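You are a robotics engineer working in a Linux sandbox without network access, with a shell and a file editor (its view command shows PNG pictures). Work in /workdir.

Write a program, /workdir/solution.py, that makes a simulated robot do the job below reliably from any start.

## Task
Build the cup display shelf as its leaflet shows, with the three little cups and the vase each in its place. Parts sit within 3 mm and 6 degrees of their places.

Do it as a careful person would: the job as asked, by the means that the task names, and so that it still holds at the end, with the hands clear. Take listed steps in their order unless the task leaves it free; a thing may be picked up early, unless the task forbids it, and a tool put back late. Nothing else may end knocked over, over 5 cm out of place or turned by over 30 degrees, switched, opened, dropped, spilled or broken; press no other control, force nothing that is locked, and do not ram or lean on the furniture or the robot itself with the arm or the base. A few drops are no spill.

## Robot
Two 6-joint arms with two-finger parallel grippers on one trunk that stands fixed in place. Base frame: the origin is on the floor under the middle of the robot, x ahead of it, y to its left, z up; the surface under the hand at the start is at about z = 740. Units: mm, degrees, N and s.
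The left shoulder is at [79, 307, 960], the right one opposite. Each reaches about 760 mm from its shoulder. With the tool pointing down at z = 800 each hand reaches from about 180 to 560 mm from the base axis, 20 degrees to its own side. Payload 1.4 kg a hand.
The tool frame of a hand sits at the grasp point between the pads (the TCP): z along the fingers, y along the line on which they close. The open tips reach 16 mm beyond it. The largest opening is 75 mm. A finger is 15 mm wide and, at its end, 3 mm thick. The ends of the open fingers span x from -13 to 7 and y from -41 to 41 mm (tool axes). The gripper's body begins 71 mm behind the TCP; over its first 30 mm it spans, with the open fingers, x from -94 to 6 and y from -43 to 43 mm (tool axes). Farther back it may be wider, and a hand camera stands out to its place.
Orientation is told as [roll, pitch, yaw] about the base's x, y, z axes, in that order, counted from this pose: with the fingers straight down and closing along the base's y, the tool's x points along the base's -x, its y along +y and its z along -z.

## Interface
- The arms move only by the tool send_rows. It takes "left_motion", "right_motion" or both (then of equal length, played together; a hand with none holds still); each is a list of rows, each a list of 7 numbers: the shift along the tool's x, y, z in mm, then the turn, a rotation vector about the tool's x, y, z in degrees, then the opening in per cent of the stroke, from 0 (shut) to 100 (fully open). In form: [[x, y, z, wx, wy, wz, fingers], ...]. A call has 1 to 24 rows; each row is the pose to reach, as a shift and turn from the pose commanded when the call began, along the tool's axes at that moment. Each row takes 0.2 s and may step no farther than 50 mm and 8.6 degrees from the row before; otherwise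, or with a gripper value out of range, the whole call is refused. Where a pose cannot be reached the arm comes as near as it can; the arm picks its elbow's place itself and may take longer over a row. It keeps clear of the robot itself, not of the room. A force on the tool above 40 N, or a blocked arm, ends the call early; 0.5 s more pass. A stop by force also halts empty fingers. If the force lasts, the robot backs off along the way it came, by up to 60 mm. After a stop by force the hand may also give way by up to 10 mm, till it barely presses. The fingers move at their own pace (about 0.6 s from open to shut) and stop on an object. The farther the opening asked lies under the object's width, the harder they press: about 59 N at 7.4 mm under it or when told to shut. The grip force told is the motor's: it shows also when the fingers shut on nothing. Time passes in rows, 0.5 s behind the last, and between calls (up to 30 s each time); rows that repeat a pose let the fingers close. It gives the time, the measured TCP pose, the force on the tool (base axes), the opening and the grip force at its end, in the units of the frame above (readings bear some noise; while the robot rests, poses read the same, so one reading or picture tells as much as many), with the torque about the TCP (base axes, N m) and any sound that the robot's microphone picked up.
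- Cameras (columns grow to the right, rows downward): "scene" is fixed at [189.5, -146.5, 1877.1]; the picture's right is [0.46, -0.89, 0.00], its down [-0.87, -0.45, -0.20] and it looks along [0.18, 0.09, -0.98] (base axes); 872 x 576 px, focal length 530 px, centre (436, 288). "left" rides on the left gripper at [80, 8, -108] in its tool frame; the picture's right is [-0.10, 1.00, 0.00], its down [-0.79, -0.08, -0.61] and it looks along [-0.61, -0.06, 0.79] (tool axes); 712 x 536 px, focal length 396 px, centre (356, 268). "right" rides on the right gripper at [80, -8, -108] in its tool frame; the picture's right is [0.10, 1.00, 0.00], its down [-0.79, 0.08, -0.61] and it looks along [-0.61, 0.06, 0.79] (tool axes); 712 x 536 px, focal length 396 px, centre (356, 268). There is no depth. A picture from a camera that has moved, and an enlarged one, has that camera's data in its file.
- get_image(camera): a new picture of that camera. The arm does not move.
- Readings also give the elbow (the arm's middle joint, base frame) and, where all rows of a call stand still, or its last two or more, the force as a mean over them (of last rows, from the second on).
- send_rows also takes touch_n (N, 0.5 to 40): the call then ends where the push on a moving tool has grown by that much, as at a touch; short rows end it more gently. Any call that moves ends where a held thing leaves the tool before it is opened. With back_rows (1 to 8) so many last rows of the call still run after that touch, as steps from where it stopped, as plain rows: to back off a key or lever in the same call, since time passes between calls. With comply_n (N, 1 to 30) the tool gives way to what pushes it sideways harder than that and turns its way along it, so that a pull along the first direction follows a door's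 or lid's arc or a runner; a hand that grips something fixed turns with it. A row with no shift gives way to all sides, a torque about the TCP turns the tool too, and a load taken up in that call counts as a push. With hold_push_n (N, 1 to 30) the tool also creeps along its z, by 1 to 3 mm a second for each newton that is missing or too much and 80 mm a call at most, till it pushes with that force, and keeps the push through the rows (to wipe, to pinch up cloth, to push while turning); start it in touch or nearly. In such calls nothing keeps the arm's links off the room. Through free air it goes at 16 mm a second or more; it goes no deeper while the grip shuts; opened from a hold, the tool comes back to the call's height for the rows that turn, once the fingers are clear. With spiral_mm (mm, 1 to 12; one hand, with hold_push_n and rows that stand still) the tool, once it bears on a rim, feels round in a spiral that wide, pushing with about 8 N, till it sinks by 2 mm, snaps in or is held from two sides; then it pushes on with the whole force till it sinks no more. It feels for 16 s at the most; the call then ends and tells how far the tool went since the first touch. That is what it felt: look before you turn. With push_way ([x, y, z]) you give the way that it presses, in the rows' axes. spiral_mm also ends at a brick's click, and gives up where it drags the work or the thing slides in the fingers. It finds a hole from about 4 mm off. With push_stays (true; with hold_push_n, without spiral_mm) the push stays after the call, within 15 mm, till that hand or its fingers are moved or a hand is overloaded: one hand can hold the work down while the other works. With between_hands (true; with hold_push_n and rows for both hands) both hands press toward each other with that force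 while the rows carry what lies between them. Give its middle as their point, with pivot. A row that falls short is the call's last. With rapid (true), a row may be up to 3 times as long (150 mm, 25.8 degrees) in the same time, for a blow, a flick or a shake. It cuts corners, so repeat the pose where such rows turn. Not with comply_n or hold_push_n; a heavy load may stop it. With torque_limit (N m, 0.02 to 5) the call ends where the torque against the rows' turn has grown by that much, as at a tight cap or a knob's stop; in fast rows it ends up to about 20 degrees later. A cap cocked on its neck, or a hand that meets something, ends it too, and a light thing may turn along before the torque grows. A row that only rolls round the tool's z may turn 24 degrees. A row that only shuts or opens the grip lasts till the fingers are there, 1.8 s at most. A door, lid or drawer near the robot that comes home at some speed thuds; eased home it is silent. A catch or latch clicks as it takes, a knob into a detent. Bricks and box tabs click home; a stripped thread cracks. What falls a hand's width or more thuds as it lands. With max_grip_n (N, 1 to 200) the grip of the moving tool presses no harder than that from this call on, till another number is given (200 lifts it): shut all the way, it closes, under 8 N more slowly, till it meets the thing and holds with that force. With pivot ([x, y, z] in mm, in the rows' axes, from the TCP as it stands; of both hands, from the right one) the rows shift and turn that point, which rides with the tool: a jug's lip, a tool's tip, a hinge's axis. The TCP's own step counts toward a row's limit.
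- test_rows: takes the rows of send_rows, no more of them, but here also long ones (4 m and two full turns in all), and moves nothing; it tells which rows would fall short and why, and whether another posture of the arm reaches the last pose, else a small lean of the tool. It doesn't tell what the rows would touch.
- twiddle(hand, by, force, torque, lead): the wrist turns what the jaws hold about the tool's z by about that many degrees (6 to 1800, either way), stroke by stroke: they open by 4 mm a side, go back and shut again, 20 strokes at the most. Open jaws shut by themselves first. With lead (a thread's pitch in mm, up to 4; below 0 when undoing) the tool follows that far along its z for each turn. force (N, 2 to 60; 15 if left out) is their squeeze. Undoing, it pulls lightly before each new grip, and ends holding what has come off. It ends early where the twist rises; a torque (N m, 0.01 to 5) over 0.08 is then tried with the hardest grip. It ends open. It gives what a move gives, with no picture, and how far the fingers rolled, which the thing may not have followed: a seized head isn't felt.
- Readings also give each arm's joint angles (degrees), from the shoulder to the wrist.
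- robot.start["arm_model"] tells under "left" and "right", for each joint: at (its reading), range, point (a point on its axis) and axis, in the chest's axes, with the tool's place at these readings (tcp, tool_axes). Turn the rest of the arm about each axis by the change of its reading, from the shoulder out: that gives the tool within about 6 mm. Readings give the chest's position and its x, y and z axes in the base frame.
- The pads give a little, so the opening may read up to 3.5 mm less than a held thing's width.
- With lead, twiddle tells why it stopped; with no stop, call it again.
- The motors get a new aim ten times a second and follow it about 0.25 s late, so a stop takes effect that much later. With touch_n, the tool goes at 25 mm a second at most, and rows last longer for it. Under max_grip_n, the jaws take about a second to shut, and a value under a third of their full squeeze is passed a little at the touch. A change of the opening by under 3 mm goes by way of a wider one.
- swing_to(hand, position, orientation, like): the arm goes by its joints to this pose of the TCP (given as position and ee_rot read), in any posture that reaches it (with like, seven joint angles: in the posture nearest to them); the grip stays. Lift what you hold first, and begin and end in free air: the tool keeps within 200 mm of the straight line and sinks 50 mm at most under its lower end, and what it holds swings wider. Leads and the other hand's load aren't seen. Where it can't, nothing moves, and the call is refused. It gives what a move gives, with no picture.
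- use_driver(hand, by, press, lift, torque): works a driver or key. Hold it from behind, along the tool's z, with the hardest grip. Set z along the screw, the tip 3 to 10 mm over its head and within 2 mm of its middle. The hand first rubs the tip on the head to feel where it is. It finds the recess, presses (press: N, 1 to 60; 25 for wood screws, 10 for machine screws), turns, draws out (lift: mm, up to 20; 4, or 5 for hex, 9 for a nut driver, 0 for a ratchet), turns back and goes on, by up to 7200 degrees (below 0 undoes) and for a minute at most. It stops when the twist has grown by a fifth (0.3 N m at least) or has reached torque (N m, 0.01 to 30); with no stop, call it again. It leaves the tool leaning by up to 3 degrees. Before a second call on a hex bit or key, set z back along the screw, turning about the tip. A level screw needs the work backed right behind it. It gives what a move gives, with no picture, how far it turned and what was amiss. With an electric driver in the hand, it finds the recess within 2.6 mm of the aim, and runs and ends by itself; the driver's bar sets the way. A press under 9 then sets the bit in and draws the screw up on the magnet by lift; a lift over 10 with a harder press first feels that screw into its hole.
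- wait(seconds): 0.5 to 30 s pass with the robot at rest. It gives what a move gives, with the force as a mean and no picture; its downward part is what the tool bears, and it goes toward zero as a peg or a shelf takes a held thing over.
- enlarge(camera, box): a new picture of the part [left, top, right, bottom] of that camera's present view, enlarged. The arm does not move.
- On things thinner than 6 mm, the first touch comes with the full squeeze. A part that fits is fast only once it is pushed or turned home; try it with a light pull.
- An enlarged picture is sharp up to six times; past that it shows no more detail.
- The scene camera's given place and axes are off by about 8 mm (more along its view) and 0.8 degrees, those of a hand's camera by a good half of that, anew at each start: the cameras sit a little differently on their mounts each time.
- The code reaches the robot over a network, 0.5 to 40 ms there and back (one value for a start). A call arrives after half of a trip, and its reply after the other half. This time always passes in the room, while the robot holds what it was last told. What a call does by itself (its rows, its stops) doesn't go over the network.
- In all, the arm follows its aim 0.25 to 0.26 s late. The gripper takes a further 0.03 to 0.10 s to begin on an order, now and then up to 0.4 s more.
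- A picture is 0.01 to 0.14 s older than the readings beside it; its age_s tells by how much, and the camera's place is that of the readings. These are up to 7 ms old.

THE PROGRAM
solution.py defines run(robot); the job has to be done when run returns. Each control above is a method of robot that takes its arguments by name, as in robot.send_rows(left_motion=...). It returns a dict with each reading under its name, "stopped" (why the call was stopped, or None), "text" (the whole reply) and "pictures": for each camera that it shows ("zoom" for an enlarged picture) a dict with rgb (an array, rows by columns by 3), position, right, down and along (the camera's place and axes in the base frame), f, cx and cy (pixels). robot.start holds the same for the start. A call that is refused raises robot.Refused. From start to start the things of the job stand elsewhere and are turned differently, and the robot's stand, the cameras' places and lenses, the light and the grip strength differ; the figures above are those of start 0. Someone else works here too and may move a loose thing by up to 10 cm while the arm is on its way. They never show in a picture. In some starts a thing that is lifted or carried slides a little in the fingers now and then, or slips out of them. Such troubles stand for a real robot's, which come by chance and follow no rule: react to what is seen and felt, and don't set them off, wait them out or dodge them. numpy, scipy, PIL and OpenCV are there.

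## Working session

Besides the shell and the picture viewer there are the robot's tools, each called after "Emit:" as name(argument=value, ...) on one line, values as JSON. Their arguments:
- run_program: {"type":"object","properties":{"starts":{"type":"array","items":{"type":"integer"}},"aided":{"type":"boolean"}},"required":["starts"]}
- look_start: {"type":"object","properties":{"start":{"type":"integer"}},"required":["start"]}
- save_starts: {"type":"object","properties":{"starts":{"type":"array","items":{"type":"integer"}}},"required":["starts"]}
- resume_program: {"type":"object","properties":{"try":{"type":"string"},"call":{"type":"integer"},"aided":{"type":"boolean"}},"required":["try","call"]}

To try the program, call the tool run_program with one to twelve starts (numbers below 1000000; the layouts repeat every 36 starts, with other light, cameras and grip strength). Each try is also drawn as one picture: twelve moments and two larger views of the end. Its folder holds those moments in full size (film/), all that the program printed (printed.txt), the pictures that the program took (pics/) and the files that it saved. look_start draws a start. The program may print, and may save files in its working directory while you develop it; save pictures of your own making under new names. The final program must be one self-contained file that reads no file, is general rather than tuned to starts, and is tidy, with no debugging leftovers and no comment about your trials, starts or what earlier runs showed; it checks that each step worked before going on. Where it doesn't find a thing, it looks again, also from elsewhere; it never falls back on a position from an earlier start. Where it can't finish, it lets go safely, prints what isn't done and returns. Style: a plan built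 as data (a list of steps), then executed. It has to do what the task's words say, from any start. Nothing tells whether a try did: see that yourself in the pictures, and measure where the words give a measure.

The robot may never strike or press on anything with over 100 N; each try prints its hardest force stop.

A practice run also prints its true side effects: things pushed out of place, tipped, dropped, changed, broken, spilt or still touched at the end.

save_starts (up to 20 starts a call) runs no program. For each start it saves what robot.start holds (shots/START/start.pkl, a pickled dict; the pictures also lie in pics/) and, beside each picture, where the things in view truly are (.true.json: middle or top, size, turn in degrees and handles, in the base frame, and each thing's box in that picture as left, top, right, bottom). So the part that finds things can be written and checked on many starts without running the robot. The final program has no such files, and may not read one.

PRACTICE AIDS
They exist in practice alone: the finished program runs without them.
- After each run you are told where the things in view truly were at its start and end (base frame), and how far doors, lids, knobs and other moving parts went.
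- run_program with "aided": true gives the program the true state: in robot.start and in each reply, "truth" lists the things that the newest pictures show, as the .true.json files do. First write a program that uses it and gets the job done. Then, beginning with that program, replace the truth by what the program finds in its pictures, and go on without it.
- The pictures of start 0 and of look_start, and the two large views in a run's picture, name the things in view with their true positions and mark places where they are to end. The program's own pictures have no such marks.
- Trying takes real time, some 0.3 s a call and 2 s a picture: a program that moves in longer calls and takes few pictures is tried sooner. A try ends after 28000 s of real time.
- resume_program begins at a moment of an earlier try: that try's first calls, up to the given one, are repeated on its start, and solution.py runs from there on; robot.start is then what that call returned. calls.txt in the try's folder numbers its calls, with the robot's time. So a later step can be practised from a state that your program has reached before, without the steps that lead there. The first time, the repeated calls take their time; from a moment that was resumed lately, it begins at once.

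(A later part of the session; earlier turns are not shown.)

```bash
cd /workdir && cat src/g_*.py src/h_*.py
```

```text
# ---------------------------------------------------------------- moving an arm

FRICTION = np.array([0.37, 0.3, 0.8, 0.72, 0.65, 0.59])
FRICTION_BY_REACH = np.array([0, 0.0028, 0, 0, 0, 0])
LEAST_MOVE = np.array([0.07, 0.04, 0.04, 0.04, 0.13, 0.2])
JOINT_GROUPS = grid(*[(0, 1)] * 4)[:, [0, 1, 1, 1, 2, 3]] > 0
GROUP_SCATTER = JOINT_GROUPS @ np.square([0.45, 0.4, 0.4, 0.4, 0.3, 0.2])


class Setback(Exception):
    """Something did not go as planned; the step is taken up anew from what is seen."""


class Arm:
    """Drives a hand.  Its joints stick within a degree or so of their aim, so the aim leads by that much."""

    def __init__(self, robot, world, hand):
        self.robot, self.world, self.hand = robot, world, hand
        self.aim, self.opening = hand.q.copy(), 75.0
        self.droop, self.friction = np.array([0, 0.15, 0.25, -0.08, 0, 0]), FRICTION.copy()

    def send(self, path, **options):
        """Aims at these readings, one after the other."""
        side, held, path = self.hand.side, self.hand.part, np.r_[[self.aim], path - self.droop]
        poses = tool_pose(side, path)
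        steps = between(poses[:-1], poses[1:])
        counts = np.maximum(length(steps[:, :3]) / 45, length(steps[:, 3:]) / 7.2).astype(int) + 1
        path = np.concatenate([np.linspace(a, b, n + 1)[1:] for a, b, n in zip(path, path[1:], counts)])
        for aims in np.array_split(path, (len(path) + 23) // 24):
            rows = between(tool_pose(side, self.aim), tool_pose(side, aims))
            rows = np.c_[rows, np.full(len(rows), self.opening / 0.75)]
            try:
                reply = self.robot.send_rows(**{self.hand.name + '_motion': rows.tolist()}, **options)
            except self.robot.Refused as refusal:
                raise Setback(str(refusal)) from refusal
            self.world.read(reply)
            self.aim = aims[-1]
            if reply['stopped'] or 'out of reach' in reply['text']:
                self.anchor()
                raise Setback(reply['stopped'] or 'the arm falls short')
            if self.hand.part is not held:
                raise Setback('it has slipped out')

    def anchor(self):
        """After a stop the aim is not known, so it is set to where the arm is."""
        name, reply = self.hand.name, self.world.reply
        self.aim = self.hand.q.copy()
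        with contextlib.suppress(self.robot.Refused):
            self.world.read(self.robot.swing_to(hand=name, position=reply[name + '_position'],
                                                orientation=reply[name + '_ee_rot'], like=reply[name + '_joint angles']))

    def led(self, path):
        """The aims that make the joints follow a path of readings."""
        hand = self.hand
        moving = np.ptp(path, axis=0) > LEAST_MOVE
        reach = length(frames(hand.side, path[1:])[4][:, :2, 3] - hand.shoulder[:2, 3])
        lead = np.sign(np.diff(path, axis=0)) * (self.friction + FRICTION_BY_REACH * reach[:, None])
        return np.where(moving, path[1:] + lead, path[0])

    def follow(self, paths, free=True):
        """Goes along paths of readings; in free air it also learns how far the joints lag and droop."""
        aims, last = np.concatenate([self.led(path)[[*range(len(path) - 1), -1]] for path in paths]), paths[-1]
        self.send(np.r_[aims, aims[-1:], last[-1:]])
        if free:
            way = np.sign(last[-1] - last[-2]) * (np.ptp(last, axis=0) > LEAST_MOVE)
            short = 0.1 * (last[-1] - self.hand.q).clip(-0.5, 0.5) * np.abs(way)
            self.friction, self.droop = self.friction + short * way, self.droop - short
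        else:
            self.hand.drift.loosen(0.7 * DRIFT)

    def travel(self, goal):
        """Goes to these readings along a path that keeps clear of everything."""
        vias = Obstacles(self.world, self.hand, self.world.standing(), now=True).route(goal)
        if vias is None:
            raise Setback('no free path')
        legs = []
        for a, b in zip([self.hand.q] + vias, vias):
            share = np.linspace(0, 1, int(length((b - a) * JOINT_WEIGHTS) / 28) + 4)[:, None]
            legs.append(a + (b - a) * (share - 0.12 * np.sin(2 * np.pi * share)))
        self.follow(legs)

    def readings(self, tools):
        q = self.hand.readings(tools)
        if room_to_limits(np.atleast_2d(q)).min() < 0.5:
            raise Setback('out of reach')
        return q

    def slide(self, tool, free=True):
        """Goes straight to a pose of the tool."""
        start = self.hand.pose()
        way = between(start, tool)
        shares = np.linspace(0, 1, int(max(length(way[:3]) / 5, length(way[3:]) / 2)) + 3)
        shares = shares - 0.1 * np.sin(2 * np.pi * shares)
        self.follow([self.readings(np.array([start @ motion(way * share) for share in shares]))], free)

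    def ease(self, tool, within, points, free=True):
        """Brings points that ride with the tool close to where they are at this pose.

        Each move of a joint scatters a little, so only the joints that are worth it are moved again.
        """
        hand, goal = self.hand, self.readings(tool)
        if length((hand.pose() - tool)[:3, 3]) > 5:
            self.slide(tool, free)
        for _ in range(4):
            options = np.where(JOINT_GROUPS, goal, hand.q)
            misses = length((moved(hand.pose(options), points) - moved(tool, points)) * (1, 1, 0.45)).max(1)
            best = (misses ** 2 + GROUP_SCATTER).argmin()
            if misses[0] < within or best == 0:
                return
            self.follow([np.linspace(hand.q, options[best], 3)], free)

    def jaws(self, opening, **options):
        self.opening = opening
        self.send(np.array([self.aim + self.droop] * 2), **options)


# ---------------------------------------------------------------- the job

class Step:
    """Puts a part on one that is in place, so far along it, or a board on two uprights."""

    def __init__(self, name, shape, on, at=0.0, glaze=None):
        self.name, self.shape, self.on, self.at, self.glaze = name, shape, on, at, glaze

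    def goal(self, placed):
        under = [placed[name] for name in self.on]
        if len(under) == 1:
            pose = under[0].pose @ shift(self.at, 0, under[0].shape.top)
        else:
            level = placed['plinth'].pose
            a, b = [(inv(level) @ p.pose @ (0, 0, p.shape.high, 1))[:3] for p in under]
            pose = level @ shift(*(a + b) / 2) @ turn(Z, np.arctan2(b[1] - a[1], b[0] - a[0]) / DEG)
        return Spot(pose, placed['plinth'], 0 if self.shape.profile is not None else TENON)


PLAN = [
    Step('low left upright', SHORT, on=['plinth'], at=-115),
    Step('low middle upright', SHORT, on=['plinth'], at=20),
    Step('tall right upright', TALL, on=['plinth'], at=115),
    Step('green cup', CUP, on=['plinth'], at=-47.5, glaze='green'),
    Step('vase', VASE, on=['plinth'], at=67.5),
    Step('four-slot board', FOUR_SLOT, on=['low left upright', 'low middle upright']),
    Step('blue cup', CUP, on=['four-slot board'], glaze='blue'),
    Step('tall left upright', TALL, on=['four-slot board'], at=-42.5),
    Step('second middle upright', SHORT, on=['four-slot board'], at=42.5),
    Step('three-slot board', THREE_SLOT, on=['second middle upright', 'tall right upright']),
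    Step('top upright', SHORT, on=['three-slot board']),
    Step('top board', TOP_BOARD, on=['tall left upright', 'top upright']),
    Step('white cup', CUP, on=['top board'], glaze='white'),
    Step('left crest', CREST, on=['top board'], at=-95.5),
    Step('right crest', CREST, on=['top board'], at=95.5),
]

SURVEY = [(330, 400), (560, 380), (560, 90), (330, 90)]
SWEEP = [(x, y) for y in (-450, -270, -90, 90, 270, 450) for x in (320, 540)]
FEELING = [(0, 0), (0, 0), (1.4, 0), (-1.4, 0), (0, 1.4), (0, -1.4)]
TRIES = 12


class Imagined:
    """A part where it will be."""

    def __init__(self, shape, pose):
        self.shape, self.pose = shape, pose


class Builder:
    def __init__(self, robot):
        self.robot, self.world = robot, World(robot.start)
        self.arms = {hand: Arm(robot, self.world, hand) for hand in self.world.hands}
        self.placed = {'plinth': self.world.plinth}
        self.tries = {step.name: TRIES for step in PLAN}

    # ------------------------------------------------------------ looking

    def look(self, hand=None):
        world, name = self.world, hand.name if hand else 'scene'
        view = View(world, self.robot.get_image(camera=name)['pictures'][name], hand)
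        if hand and hand.width > 70 and not world.kit_area:
            world.find_camera(view)
        world.study(view)
        world.detect_missing(view)
        world.map_table(view)
        return view

    def look_at(self, target, distance, used, hands=None):
        """Looks at a point with a free hand, from a place that differs from the ones used."""
        hands = hands or [hand for hand in self.world.hands if not hand.part]
        (_, q), hand = min(((viewpoint(self.world, hand, target, distance, used), hand) for hand in hands),
                           key=lambda choice: choice[0][0] + 2 * self.parked(choice[1]))
        if q is not None:
            used.append((hand.pose(q) @ hand.mount.value)[:3, 3])
            with contextlib.suppress(Setback):
                self.go(hand, q, 75)
                self.look(hand)

    def survey(self):
        world, used = self.world, []
        self.clear_hands()
        self.look()
        for hand in world.hands:
            for x, y in SURVEY:
                self.look_at((x, y * hand.side, TABLE), 420, used, [hand])
        world.fix_frame()
        if any(part.found for part in world.parts):
            world.find_walls()
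        self.search(world.parts)

    def search(self, parts, everywhere=True):
        """Looks where these parts went missing and then over the whole table, till they are found."""
        used = []
        for part in parts:
            for far in (300, 230, 400, 260) if part.missed_at is not None else ():
                if not part.found:
                    self.look_at((*part.missed_at[:2], min(part.missed_at[2], TABLE + far / 6)), far, used)
        for far in (300, 380) if everywhere else ():
            for place in SWEEP:
                if not all(part.found for part in parts):
                    self.look_at((*place, TABLE), far, used)

    def sighted(self, part):
        """Whether a picture confirms a part where it is believed to be; looks from other sides if need be."""
        used = []
        for far in (230, 280, 200):
            if part.found and not part.confirmed:
                self.look_at(part.middle, far, used)
        return part.confirmed

    def make_sure(self, part):
        """Gives a part up as lost unless it is sighted; or rather its support, if that is gone too."""
        base = self.world.base_of(part)
        if not self.sighted(part) and part.found:
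            base.confirmed = False
            if base is not part and self.sighted(base):
                self.world.lose(part)
            else:
                self.world.lose(base, fallen=base is part)
        return part.found

    def still_there(self, hand, parts):
        """Looks whether these parts stand where they are believed to; hidden ones have the benefit of the doubt."""
        self.look(hand)
        fits = [part.last_fit for part in parts if part.last_fit]
        if parts[0].found and (any(fit.good for fit in fits) or sum(fit.count for fit in fits) < 40):
            return True
        parts[0].confirmed = False
        return False

    # ------------------------------------------------------------ moving

    @staticmethod
    def parked(hand):
        return np.abs(hand.q - hand.parking).max() < 5

    def park(self, hand):
        if not self.parked(hand):
            self.arms[hand].travel(hand.parking)

    def clear_hands(self):
        for hand in self.world.hands * 2:
            with contextlib.suppress(Setback):
                self.park(hand)

    def go(self, hand, q, opening=None):
        """Takes a hand through free air, once the other has made way."""
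        for other in self.world.hands:
            if other is not hand:
                self.park(other)
        if opening:
            self.arms[hand].opening = opening
        self.arms[hand].travel(q)

    def blame(self, tool, trouble):
        """A setback which later plans try to avoid by another grasp."""
        self.world.failures.append(tool)
        return Setback(trouble)

    def approach(self, part, leg):
        """Brings the open fingers up to a part, and sees that it still lies there with room round it."""
        world, hand, grasp, planned = self.world, leg.hand, leg.grasp, part.pose
        arm = self.arms[hand]
        self.go(hand, arm.readings(planned @ grasp.back(grasp.depth + HOVER)), grasp.opening)
        for near in (False, True):
            if near:
                arm.slide(part.pose @ grasp.back(grasp.depth))
            seen = self.still_there(hand, [part])
            change = between(planned, part.pose)
            same = length(change[:3]) < 12 and length(change[3:]) < 8
            room = Obstacles(world, hand, world.standing(part)).way_in(part.pose @ grasp.pose, grasp) > 1
            if not (seen and same and room):
                if near:
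                    arm.slide(hand.pose() @ shift(0, 0, -HOVER))
                if self.make_sure(part) and length(between(planned, part.pose)[:3]) < 3:
                    raise self.blame(planned @ grasp.pose, 'it is hard to get at from this side')
                raise Setback('it does not lie as it did')

    def pick(self, part, leg):
        world, hand, grasp = self.world, leg.hand, leg.grasp
        arm, tool, pads = self.arms[hand], part.pose @ grasp.pose, PAD + grid([0], (-20, 20), [0])
        arm.ease(part.pose @ grasp.back(grasp.depth), 1.0, pads)
        arm.slide(tool, free=False)
        if length(between(tool, hand.pose())[:3]) < 8:
            arm.ease(tool, 1.3, pads, free=False)
        trouble = 'the fingers do not get round it'
        if length(between(tool, hand.pose())[:3]) < 4.5:
            arm.jaws(0, max_grip_n=part.shape.squeeze)
            trouble = None if -4.5 < hand.width - grasp.width < 2.5 else f'the fingers shut at {hand.width:.0f} mm'
        if trouble:
            self.back_off(hand, grasp)
            world.shake(world.base_of(part), 3, 2)
            raise self.blame(tool, trouble)
        world.take(hand, part, grasp)
        self.lift(hand, LIFT)
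        self.inspect(hand)

    def lift(self, hand, height):
        """Raises a hand, at first by little, so that tenons come straight out of their slots."""
        start = hand.pose()
        if hand.part.shape.profile is None:
            self.arms[hand].slide(shift(0, 0, 13) @ start, free=False)
        self.arms[hand].slide(shift(0, 0, height) @ start, free=False)

    def back_off(self, hand, grasp):
        """Opens the fingers and draws them off a part."""
        arm = self.arms[hand]
        arm.jaws(grasp.opening, max_grip_n=200)
        arm.slide(hand.pose() @ shift(0, 0, -grasp.depth - HOVER), free=False)

    def inspect(self, hand, support=None):
        """Sees how the part lies in the fingers, in which it may have slid, and that its support is still there."""
        hand.grip.loosen([0.25, 0.05, 0.25, 0.1, 0.5, 0.1])
        if not self.still_there(hand, self.world.family(support) if support else [hand.part]) and support:
            self.make_sure(support)
            raise Setback('its support does not stand as it did')

    def put(self, part, leg, goal):
        """Sets the held part down at a spot; goal() tells that spot's pose as it is known at the time."""
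        world, hand, spot, feet = self.world, part.hand, leg.spot, part.shape.feet
        arm, planned = self.arms[hand], goal()

        def tool(up, aside=(0, 0)):
            return shift(0, 0, up) @ goal() @ shift(*aside, 0) @ leg.twin @ inv(hand.carried())

        def miss():
            """How far the part's feet lie off to the side at most, and how high they are on average."""
            off = moved(part.pose @ inv(leg.twin), feet) - moved(goal(), feet)
            return length(off[:, :2]).max(), off[:, 2].mean()

        def line_up(up):
            for _ in range(5):
                arm.ease(tool(up), 0.6, moved(hand.carried() @ inv(leg.twin), feet))
                self.inspect(hand)
                if miss()[0] < (0.95 if spot.support else 4) and abs(miss()[1] - up) < 3:
                    break

        def press(up, aside=(0, 0)):
            arm.slide(tool(up, aside), free=False)
            if spot.support:
                world.shake(spot.support, 0.3, 0.15)
            return miss()[1]

        def seat(first):
            """Lowers the part till it is down or comes to bear; tells how high it stays."""
            height = press(first)
            for deep in (2, 4.5, 7):
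                if height < 1.2:
                    break
                before, height = height, press(-deep)
                if before - 0.5 < height < 3:
                    break
            return height

        def insert():
            for aside in FEELING:
                line_up(spot.entry + 4.5)
                if any(press(spot.entry - deep, aside) < spot.entry - 2.8 for deep in (5, 7)):
                    return seat(-0.7)
            return spot.entry

        def stand():
            for _ in range(3):
                line_up(4.5)
                height = seat(0)
                if not spot.support:
                    break
                self.inspect(hand)
                if miss()[0] < 1.2:
                    break
            return height

        if spot.support:
            part.haunts = part.haunts[:1] + [(spot.support, inv(spot.support.pose) @ planned)]
        self.go(hand, arm.readings(tool(LIFT)))
        self.inspect(hand, spot.support)
        if length(between(planned, goal())[:3]) > 12:
            raise Setback('its support has been moved')
        height = insert() if spot.entry else stand()
        if height > 4.2:
            failed = tool(0)
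            self.lift(hand, LIFT - height)
            raise self.blame(failed, 'it does not go home')
        if spot.entry:
            world.leave(part, spot.support, goal(), SEATED)
        else:
            turned = part.shape.profile is not None and abs(goal()[2, 2]) > 0.9
            level = shift(*(part.pose @ inv(leg.twin) - goal())[:2, 3], 0) @ goal()
            world.leave(part, spot.support, level, [1, 1, 0.1, 0.1, 0.1, 0] if turned else [1, 1, 0.5, 0.7, 0.7, 1.5])
        self.back_off(hand, hand.grasp)
        self.look(hand)

    def transfer(self, part, leg, step=None, final=False):
        """Carries out one leg of a plan."""
        support = leg.spot.support
        local = inv(support.pose) @ leg.spot.pose if support else leg.spot.pose

        def goal():
            return step.goal(self.placed).pose if final else support.pose @ local if support else local

        if not part.hand:
            self.approach(part, leg)
            if part not in self.candidates(step):
                raise Setback('from near by it has another colour')
            self.pick(part, leg)
        self.put(part, leg, goal)
        if not self.make_sure(part):
            raise Setback('it has not stayed where it was put')

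    # ------------------------------------------------------------ the steps

    def candidates(self, step):
        """The parts that may serve for a step."""
        if step.name in self.placed:
            return [self.placed[step.name]]
        parts = [p for p in self.world.parts if p.shape is step.shape and p not in self.placed.values()]
        if step.glaze and self.world.cup(step.glaze) in parts:
            parts = [self.world.cup(step.glaze)]
        return [p for p in parts if p.hand] or [p for p in parts if p.fallen] or parts

    def think_ahead(self):
        """Plays the steps through in the mind, and fetches now whatever the growing shelf would shut in."""
        world = self.world
        placed, later = dict(self.placed), world.standing()
        for step in PLAN if world.plinth.found else ():
            goal = step.goal(placed)
            parts = [p for p in self.candidates(step) if p in later]
            if parts:
                plans = {p: plan_transfer(world, p, goal, [t for t in later if t is not p]) for p in parts}
                part = min(parts, key=lambda p: cost_of(plans[p]))
                later.remove(part)
                for _ in range(4):
                    hard = cost_of(plans[part]) > HARD and part.found
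                    early = plan_transfer(world, part, goal, world.standing(part), later) if hard else None
                    if cost_of(early) >= cost_of(plans[part]) - 1:
                        break
                    with self.recovering(step.name):
                        self.transfer(part, early[1][0], step)
                    self.put_aside()
                    plans[part] = plan_transfer(world, part, goal, later)
            placed[step.name] = Imagined(step.shape, goal.pose)
            later.append(placed[step.name])

    def in_place(self, step, part, within):
        off = between(step.goal(self.placed).pose, part.pose)
        turned = step.shape.profile is None and abs(off[5]) > 4
        return part.found and not part.hand and length(off[:3]) < within and length(off[3:5]) < 4 and not turned

    def done(self, step):
        return step.name in self.placed and self.in_place(step, self.placed[step.name], 2.5)

    @contextlib.contextmanager
    def recovering(self, name):
        """After a setback, whatever has gone missing is looked for where it was."""
        try:
            yield
        except Setback as setback:
            print(f'{name}: {setback}')
            self.search([p for p in self.world.parts if not p.found and not p.support], everywhere=False)

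    def attempt(self, step):
        """One try at a step, planned from what is known now."""
        world, parts = self.world, self.candidates(step)
        self.tries[step.name] -= 1
        self.search([world.plinth] + ([] if any(p.found for p in parts) else [world.base_of(parts[0])]))
        if self.done(step):
            return
        goal = step.goal(self.placed)
        plans = {p: plan_transfer(world, p, goal, world.standing(p)) for p in parts if p.found and world.plinth.found}
        part = min(plans, key=lambda p: cost_of(plans[p]), default=None)
        if not part or not plans[part]:
            self.tries[step.name] -= TRIES // 3
            if part and not part.hand:
                part.confirmed = False
                self.make_sure(part)
            raise Setback('there is no way to grip it' if part else 'it is not to be seen')
        for leg in plans[part][1]:
            self.transfer(part, leg, step, leg.spot is goal)
        if self.in_place(step, part, 1.9 if self.tries[step.name] > TRIES - 4 else 2.5):
            self.placed[step.name] = part

    def build(self):
        """Works on the first step that is not done, as long as there is one; then looks the shelf over."""
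        for _ in range(3):
            while step := next((s for s in PLAN if not self.done(s) and self.tries[s.name] > 0), None):
                if any(earlier.name not in self.placed for earlier in PLAN[:PLAN.index(step)]):
                    return
                with self.recovering(step.name):
                    self.attempt(step)
            self.review()
            if all(self.done(step) for step in PLAN):
                return

    def review(self):
        """Looks the shelf over from several sides."""
        used = []
        for part in self.placed.values():
            part.confirmed = False
        for along, high in ((-70, 150), (70, 150), (0, 60)):
            self.look_at((self.world.plinth.pose @ (along, 0, high, 1))[:3], 280, used)
        for part in self.placed.values():
            self.make_sure(part)

    def put_aside(self):
        """Sets down what a hand still holds."""
        for hand in self.world.hands * 3:
            plan = hand.part and plan_transfer(self.world, hand.part, None, self.world.standing())
            if plan:
                with self.recovering(hand.part.name):
                    self.transfer(hand.part, plan[1][0])


def run(robot):
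    builder = Builder(robot)
    builder.survey()
    builder.think_ahead()
    builder.build()
    builder.put_aside()
    builder.clear_hands()
    missing = [step.name for step in PLAN if not builder.done(step)]
    print('Not done: ' + ', '.join(missing) if missing else 'The shelf is built.')
```

```bash
cd /workdir && cat src/f_*.py
```

```text
# ---------------------------------------------------------------- planning grasps and paths

FAR = 60.0
HOVER = 35.0
LIFT = 42.0
TRANSIT_MARGIN = 28.0
EASY, HARD = 9.0, 13.0
JOINT_WEIGHTS = np.array([7.0, 6, 6, 4, 4, 2])


def ball_gap(these, those):
    these, those = these[..., None, :], those[..., None, :, :]
    return (length(these[..., :3] - those[..., :3]) - these[..., 3] - those[..., 3]).min((-1, -2))


class Obstacles:
    """Everything that a hand has to keep clear of: with the other hand parked, or where it is now."""

    def __init__(self, world, hand, parts, now=False):
        self.hand, self.floor, self.failures = hand, world.floor, world.failures
        self.things = [(p.shape.hull, p.shape.solids, p.pose, 0) for p in parts]
        self.things += [(s, [s], np.eye(4), 6) for s in world.walls + [PLATFORM, POLE]]
        self.corners = np.concatenate([np.zeros((0, 3))] + [moved(p.pose, p.shape.corners) for p in parts])
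        self.screens = Screens([(s, p.pose, -1) for p in parts for s in p.shape.solids])
        other = next(h for h in world.hands if h is not hand)
        q = other.q if now else other.parking
        self.balls = np.r_[other.balls(q), [(*(other.pose(q) @ (-40, 0, -40, 1))[:3], 80)]]

    def gaps(self, points, radii=0.0):
        """How far each point or ball is from the nearest obstacle."""
        gaps = np.minimum(points[..., 2] - self.floor, FAR + radii)
        low, high = [f(points.reshape(-1, 3), 0) for f in (np.min, np.max)]
        for hull, solids, T, margin in self.things:
            corners = moved(T, hull.corners)
            if np.maximum(corners.min(0) - high, low - corners.max(0)).max() < gaps.max():
                local = moved(inv(T), points)
                near = hull.box_distance(local) - margin < gaps
                if near.any():
                    gaps[near] = np.minimum(gaps[near], np.min([s.distance(local[near]) for s in solids], 0) - margin)
        return gaps - radii

    def arm_gaps(self, q):
        arm = self.hand.balls(q)
        mutual, own = ball_gap(arm[..., 3:, :], self.balls), ball_gap(arm[..., 17:, :], arm[..., :6, :])
        return np.min([self.gaps(arm[..., 3:, :3], arm[..., 3:, 3]).min(-1), mutual - 20, own - 45], 0)

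    def gripper_gap(self, tools, width):
        """The least distance of the gripper from any obstacle over these tool poses."""
        gap = self.gaps(moved(tools, gripper_points(width))).min()
        corners = moved(inv(tools), self.corners[length(self.corners - tools[0, :3, 3]) < 170])
        return min([gap] + [s.distance(corners - T[:3, 3]).min(initial=FAR) for s, T in gripper_solids(width)])

    def misgiving(self, tools):
        """A cost for tool poses that are like one at which something went wrong before."""
        cost = np.zeros(len(tools))
        for failed in self.failures:
            cost += EASY * np.exp(-(length(between(failed, tools)) / 20) ** 2)
        return cost

    def way_in(self, tool, grasp):
        """The least room for the open gripper on its way to a grasp."""
        backs = np.linspace(0, 1, 5) ** 1.3 * (grasp.depth + HOVER)
        return self.gripper_gap(tool @ shift(0, 0, -backs), grasp.opening)

    def clearances(self, q):
        """The room round the arm, its gripper and its load at each of these readings."""
        points = thinned(gripper_points(self.hand.width), 14)
        if self.hand.part:
            points = np.r_[points, moved(self.hand.carried(), thinned(self.hand.part.shape.skin, 12))]
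        return np.minimum(self.gaps(moved(self.hand.pose(q), points)).min(-1), self.arm_gaps(q))

    def route(self, goal):
        """Postures that lead from the present one to the goal along straight lines of the joints."""
        hand = self.hand
        ends = np.array([hand.q, goal])
        tight = self.clearances(ends)
        places = hand.pose(ends)[:, :3, 3]

        def free(a, b, margin):
            q = np.linspace(a, b, int(length((b - a) * JOINT_WEIGHTS) / 22) + 2)
            away = length(hand.pose(q)[:, None, :3, 3] - places)
            return (self.clearances(q) > (tight - 3 + 0.35 * away).min(1).clip(max=margin)).all()

        if free(*ends, TRANSIT_MARGIN):
            return [goal]
        tools = hand.pose(ends)
        raised = [shift(0, 0, up) @ T @ turn(Y, tilt) for T in tools for up in (40, 90, 150) for tilt in (0, -12, 12)]
        vias = hand.readings(np.array(raised))
        for margin, count in ((TRANSIT_MARGIN, 50), (TRANSIT_MARGIN * 0.7, 150), (TRANSIT_MARGIN * 0.4, 200)):
            share = RANDOM.uniform(-0.1, 1.1, (count, 1))
            extra = ends[0] + share * (ends[1] - ends[0]) + (0, -14, -10, 5, 0, 0) + RANDOM.normal(size=(count, 6)) * 12
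            nodes = np.r_[vias, extra]
            nodes = nodes[room_to_limits(nodes) > 3]
            nodes = np.r_[ends, nodes[self.clearances(nodes) > min(margin, tight.min())]]
            costs, checked = length((nodes[:, None] - nodes) * JOINT_WEIGHTS) + 80, set()
            while len(checked) < 300:
                before = shortest_path(costs, indices=1, return_predecessors=True)[1]
                if before[0] < 0:
                    break
                path = [0]
                while path[-1] != 1:
                    path.append(before[path[-1]])
                for leg in set(zip(path, path[1:])) - checked:
                    checked.add(leg)
                    if not free(*nodes[list(leg)], margin):
                        costs[leg] = costs[leg[::-1]] = np.inf
                        break
                else:
                    return list(nodes[path[1:]])
        return None


class Grasp:
    """The tool's pose in a part's frame and the part's width there.

    opening: that of the fingers on their way in and out; depth: how far back they are clear of the part.
    """

    def __init__(self, pose, width, opening, depth):
        self.pose, self.width, self.opening, self.depth = pose, width, opening, depth

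    def back(self, way):
        return self.pose @ shift(0, 0, -way)


class Grasps:
    """Ways to grip a shape, each with a cost for how poor a hold it gives, and each at all the shape's twins."""
    known = {}

    def __init__(self, shape, grasps, costs):
        self.shape, self.all, self.costs = shape, grasps, np.array(costs)
        self.poses = shape.twins @ np.array([g.pose for g in grasps])[:, None]
        self.depths = np.array([g.depth for g in grasps])
        outlines = {w: thinned(gripper_points(w), 26) for w in {g.opening for g in grasps}}
        self.outlines = np.array([np.resize(outlines[g.opening], (90, 3)) for g in grasps])

    def one(self, kind, twin):
        grasp = self.all[kind]
        return Grasp(self.poses[kind, twin], grasp.width, grasp.opening, grasp.depth)

    @classmethod
    def of(cls, shape):
        if shape not in cls.known:
            found, taken, backs = [], set(), np.arange(0, 100, 5.0)
            tips = moved(shift(0, 0, -backs), thinned(gripper_points(0), 8))
            for point, axis, width in shape.grips:
                in_slot = isinstance(shape, Board) and axis == X
                opening = min(width + (8.5 if in_slot else 20), 75)
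                points = moved(shift(0, 0, -backs[:6:2]), gripper_points(opening))
                angles = np.arange(130, 235, 5) if in_slot else np.arange(0, 360, 10)
                jaws = shift(*point) @ turn(Z, 90 * (axis == X)) @ turn(Y, angles)
                for T in np.r_[jaws, jaws @ HALF_TURN] @ shift(*-PAD):
                    keys = {tuple(np.rint(twin[:3] * 9.7).ravel()) for twin in shape.twins @ T}
                    own = moved(inv(T), shape.corners)
                    if keys & taken or min(s.distance(own - at[:3, 3]).min() for s, at in gripper_solids(opening)) < 1.8:
                        continue
                    taken |= keys
                    gap = shape.distance(moved(T, points)).min()
                    if gap > 1.8:
                        depth = backs[(shape.hull.distance(moved(T, tips)).min(1) > 5).argmax()]
                        cost = length(point - shape.centre) / 70 + 4 / gap + depth / 80
                        found.append((Grasp(T, width, opening, depth), cost))
            cls.known[shape] = cls(shape, *zip(*found))
        return cls.known[shape]


class Spot:
    """A pose in which a part can rest, with the cost of each hand, kind of grasp and twin there.

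    The costs begin as rough figures and are settled one by one, when a plan needs them.
    onward is the same spot at the time when the part is taken from it again.
    """

    def __init__(self, pose, support=None, entry=0.0, toll=0.0):
        self.pose, self.support, self.entry, self.toll = pose, support, entry, toll
        self.costs = self.posture = self.settled = self.obstacles = self.grasps = None
        self.onward = self

    @staticmethod
    def stages(tools, depths):
        """The tool at the grasp, lifted from it and drawn back from it."""
        return np.stack([tools, shift(0, 0, LIFT) @ tools, tools @ shift(0, 0, -depths - HOVER)], -3)

    def rate(self, obstacles, grasps):
        self.obstacles, self.grasps, tools = obstacles, grasps, self.pose @ grasps.poses
        self.posture = np.full((len(obstacles),) + tools.shape[:2], np.inf)
        self.costs, self.settled = self.posture.copy(), np.zeros(self.posture.shape, bool)
        likely = np.argwhere((moved(tools, PALM.corners)[..., 2].min(-1) > TABLE + 6) & (tools[..., 2, 2] < 0.1))
        for i, near in enumerate(obstacles):
            q = near.hand.readings(self.stages(tools[tuple(likely.T)], grasps.depths[likely[:, 0]]))
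            room = room_to_limits(q).min(1)
            (kinds, twins), q, room = likely[room > 3].T, q[room > 3], room[room > 3]
            if len(kinds):
                tool = tools[kinds, twins]
                tilt, stretch = np.arccos(-tool[:, 2, 2].clip(-1, 1)) / DEG, (-15 - q[:, 0, 2]).clip(0)
                gaze = np.arcsin(unit((tool @ near.hand.mount.value - tool)[:, :3, 3])[:, 2]) / DEG
                posture = (tilt / 45) ** 2 + (stretch / 26) ** 2 + ((40 - gaze).clip(0) / 20) ** 2 + 3 * np.exp(-room / 6)
                posture += grasps.costs[kinds] / 2 + near.misgiving(tool)
                gap = near.gaps(moved(tool, grasps.outlines[kinds])).min(1)
                camera = near.gaps(moved(tool, ARM_BALLS[6][-2:, :3]), ARM_BALLS[6][-2:, 3]).min(1)
                rough = 1 + 5 / gap.clip(0.1) + 15 / camera.clip(0.1)
                self.posture[i, kinds, twins] = posture
                self.costs[i, kinds, twins] = np.where((gap > 2) & (camera > 7), posture + rough, np.inf)
        return self

    def best(self, hand, kind):
        return hand, kind, self.costs[hand, kind].argmin()

    def settle(self, way):
        obstacles, grasp = self.obstacles[way[0]], self.grasps.one(*way[1:])
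        tool = self.pose @ grasp.pose
        self.costs[way], self.settled[way] = np.inf, True
        gap = obstacles.way_in(tool, grasp)
        if gap > 2:
            shut = obstacles.gripper_gap(shift(0, 0, np.linspace(0, LIFT, 5)) @ tool, grasp.width)
            arm = obstacles.arm_gaps(obstacles.hand.readings(self.stages(tool, grasp.depth))).min()
            if shut > 2 and arm > 7:
                eye = (tool @ obstacles.hand.mount.value)[:3, 3]
                hidden = obstacles.screens.hide(eye, moved(self.pose, self.grasps.shape.core[::3])).mean()
                self.costs[way] = self.posture[way] + 5 / gap + 5 / shut + 15 / arm + 4 * hidden ** 2


class Leg:
    """One carry: a hand takes the part with a grasp, and sets it down at a spot as one of its twins."""

    def __init__(self, hand, kind, start, spot):
        grasps = start.grasps
        self.hand, self.spot = start.obstacles[hand].hand, spot
        self.grasp = grasps.one(*start.best(hand, kind)[1:])
        self.twin = grasps.poses[spot.best(hand, kind)[1:]] @ inv(self.grasp.pose)


def cheapest_chain(*layers):
    """The cheapest way through one spot of each layer: its cost and its legs."""
    while True:
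        spent, leaving, arriving = np.zeros((1, 1, 1)), [], []
        for here, there in zip(layers, layers[1:]):
            leaving.append(np.array([spot.onward.costs for spot in here]).min(-1) + spent)
            arriving.append(np.array([spot.costs + spot.toll for spot in there]).min(-1) + leaving[-1].min(0))
            spent = arriving[-1].min((1, 2), keepdims=True)
        if not np.isfinite(spent.min()):
            return None
        chain, to = [], spent.argmin()
        for k in reversed(range(len(leaving))):
            hand, kind = np.unravel_index(arriving[k][to].argmin(), arriving[k][to].shape)
            start = leaving[k][:, hand, kind].argmin()
            chain.insert(0, (hand, kind, layers[k][start].onward, layers[k + 1][to]))
            to = start
        ways = [(spot, spot.best(hand, kind)) for hand, kind, *spots in chain for spot in spots]
        if all(spot.settled[way] for spot, way in ways):
            return spent.min(), [Leg(*link) for link in chain]
        for spot, way in ways:
            if not spot.settled[way]:
                spot.settle(way)


def stations(world, part, others):
    """Spots where a part may be put down, to be gripped anew."""
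    shape, holder, spots = part.shape, world.holder, []
    obstacles = Obstacles(world, world.hands[0], others)
    obstacles.floor = 0
    if shape.tenon and holder.found:
        for x, y in HOLDER_SLOTS:
            pose = holder.pose @ shift(x, y, HOLDER.top)
            if obstacles.gaps(moved(pose, np.array([[0, 0, 20.0]])))[0] > 12:
                spots.append(Spot(pose, holder, TENON, toll=3))
    places = grid(np.arange(230, 600, 12), np.arange(-520, 520, 15), [0])
    bare = (world.bare > 0.6 * world.seen) | (world.seen == 0) & (world.kit_area.distance(CELLS) < 0)
    for rest in shape.rests(True)[isinstance(shape, Upright):]:
        round_ = shape.profile is not None and abs(rest[2, 2]) > 0.9
        wishes = grid((270, 350, 430), range(-420, 421, 70)) if round_ else grid((290, 420), range(-360, 361, 144))
        for yaw in range(0, 1 if round_ else 360 if rest[2, 2] < 0.9 else 180, 30):
            poses = shift(*places.T) @ turn(Z, yaw) @ rest
            points = moved(poses, np.r_[thinned(shape.skin, 20), shape.hull.corners[::max(len(shape.hull.corners) // 8, 1)]])
            under = np.rint((points[..., :2] - CELLS[0, :2]) / CELL).astype(int)
            fine = bare[(under[..., 0] * CELL_COLUMNS + under[..., 1]).clip(0, len(CELLS) - 1)].mean(1) > 0.85
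            if fine.any():
                poses, room = poses[fine], obstacles.gaps(points[fine]).min(1)
                merits = room - length(poses[:, :2, 3] - wishes[:, None]) / 3 - 1e3 * (room < 9)
                spots += [Spot(poses[i], toll=3 + 25 / room[i]) for i in set(merits.argmax(1)) if room[i] >= 9]
    return spots


def can_rise(part, others):
    """Whether nothing is in the way of lifting a part straight up."""
    points = moved(shift(0, 0, np.linspace(14, LIFT, 6)) @ part.pose, part.shape.skin)
    near = [p for p in others if length(moved(p.pose, p.shape.centre[None])[0] - part.middle) < 200]
    return all(p.shape.distance(moved(inv(p.pose), points)).min() > -2.5 for p in near)


def plan_transfer(world, part, goal, others, later=None):
    """How to bring a part to the goal spot among the others: its cost and its legs, by way of stations if need be.

    With later, the part goes to a station now, and on to the goal only when those things stand round it.
    A part that is already held goes to a station if there is no goal, or no easy way to it.
    """
    if part.hand:
        held = copy.copy(part.hand.grasp)
        held.pose = inv(part.hand.carried())
        hands, grasps = [part.hand], Grasps(part.shape, [held], [0])
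    elif can_rise(part, others):
        hands, grasps = world.hands, Grasps.of(part.shape)
    else:
        return None

    def rated(spots, things):
        obstacles = [Obstacles(world, hand, things) for hand in hands]
        return [spot.rate(obstacles, grasps) for spot in spots]

    start = rated([Spot(part.pose, part.support)], others)
    if part.hand:
        start[0].costs[:], start[0].settled[:] = 0, True
    goals = rated([goal], later or others) if goal else None
    direct = cheapest_chain(start, goals) if goal and not later else None
    if cost_of(direct) <= EASY:
        return direct
    stops = last = rated(stations(world, part, others), others)
    if not stops:
        return direct
    if part.hand:
        return cheapest_chain(start, stops) or direct
    if later:
        last = [copy.copy(spot) for spot in stops]
        for spot, onward in zip(last, rated([Spot(spot.pose) for spot in stops], later)):
            spot.onward = onward
    return min(direct, cheapest_chain(start, last, goals), key=cost_of) or cheapest_chain(start, stops, last, goals)


def cost_of(plan):
    return plan[0] if plan else np.inf


def viewpoint(world, hand, target, distance, used=()):
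    """The cost and the readings of a good posture for looking at a point, away from the camera places used."""
    bearing, slope, far, roll, up, aside = RANDOM.normal((0, 60, 0, 180, -10, 0), (60, 14, 0.2, 40, 9, 9), (6000, 6)).T
    cameras = shift(*target) @ turn(Z, bearing - 90) @ turn(X, -90 - slope) @ shift(0, 0, -distance * np.exp(far))
    cameras = cameras @ turn(Z, roll) @ turn(X, up) @ turn(Y, aside)
    q = hand.readings(cameras @ inv(hand.mount.value))
    costs = ((slope - 60) / 15) ** 2 + (5 * far) ** 2 + ((up + 9) / 9) ** 2 + (aside / 12) ** 2 + (bearing / 90) ** 2
    costs += np.nan_to_num((q[:, [0, 4, 5]] / (45, 35, 80)) ** 2).sum(1)
    for place in used:
        costs += 6 * np.exp(-length(cameras[:, :3, 3] - place) / (0.3 * distance))
    obstacles = Obstacles(world, hand, world.standing())
    order = np.argsort(costs)
    for batch in np.array_split(order[room_to_limits(q[order]) > 5], 25):
        for i in batch[obstacles.clearances(q[batch]) > 35] if len(batch) else ():
            return costs[i], q[i]
    return np.inf, None
```

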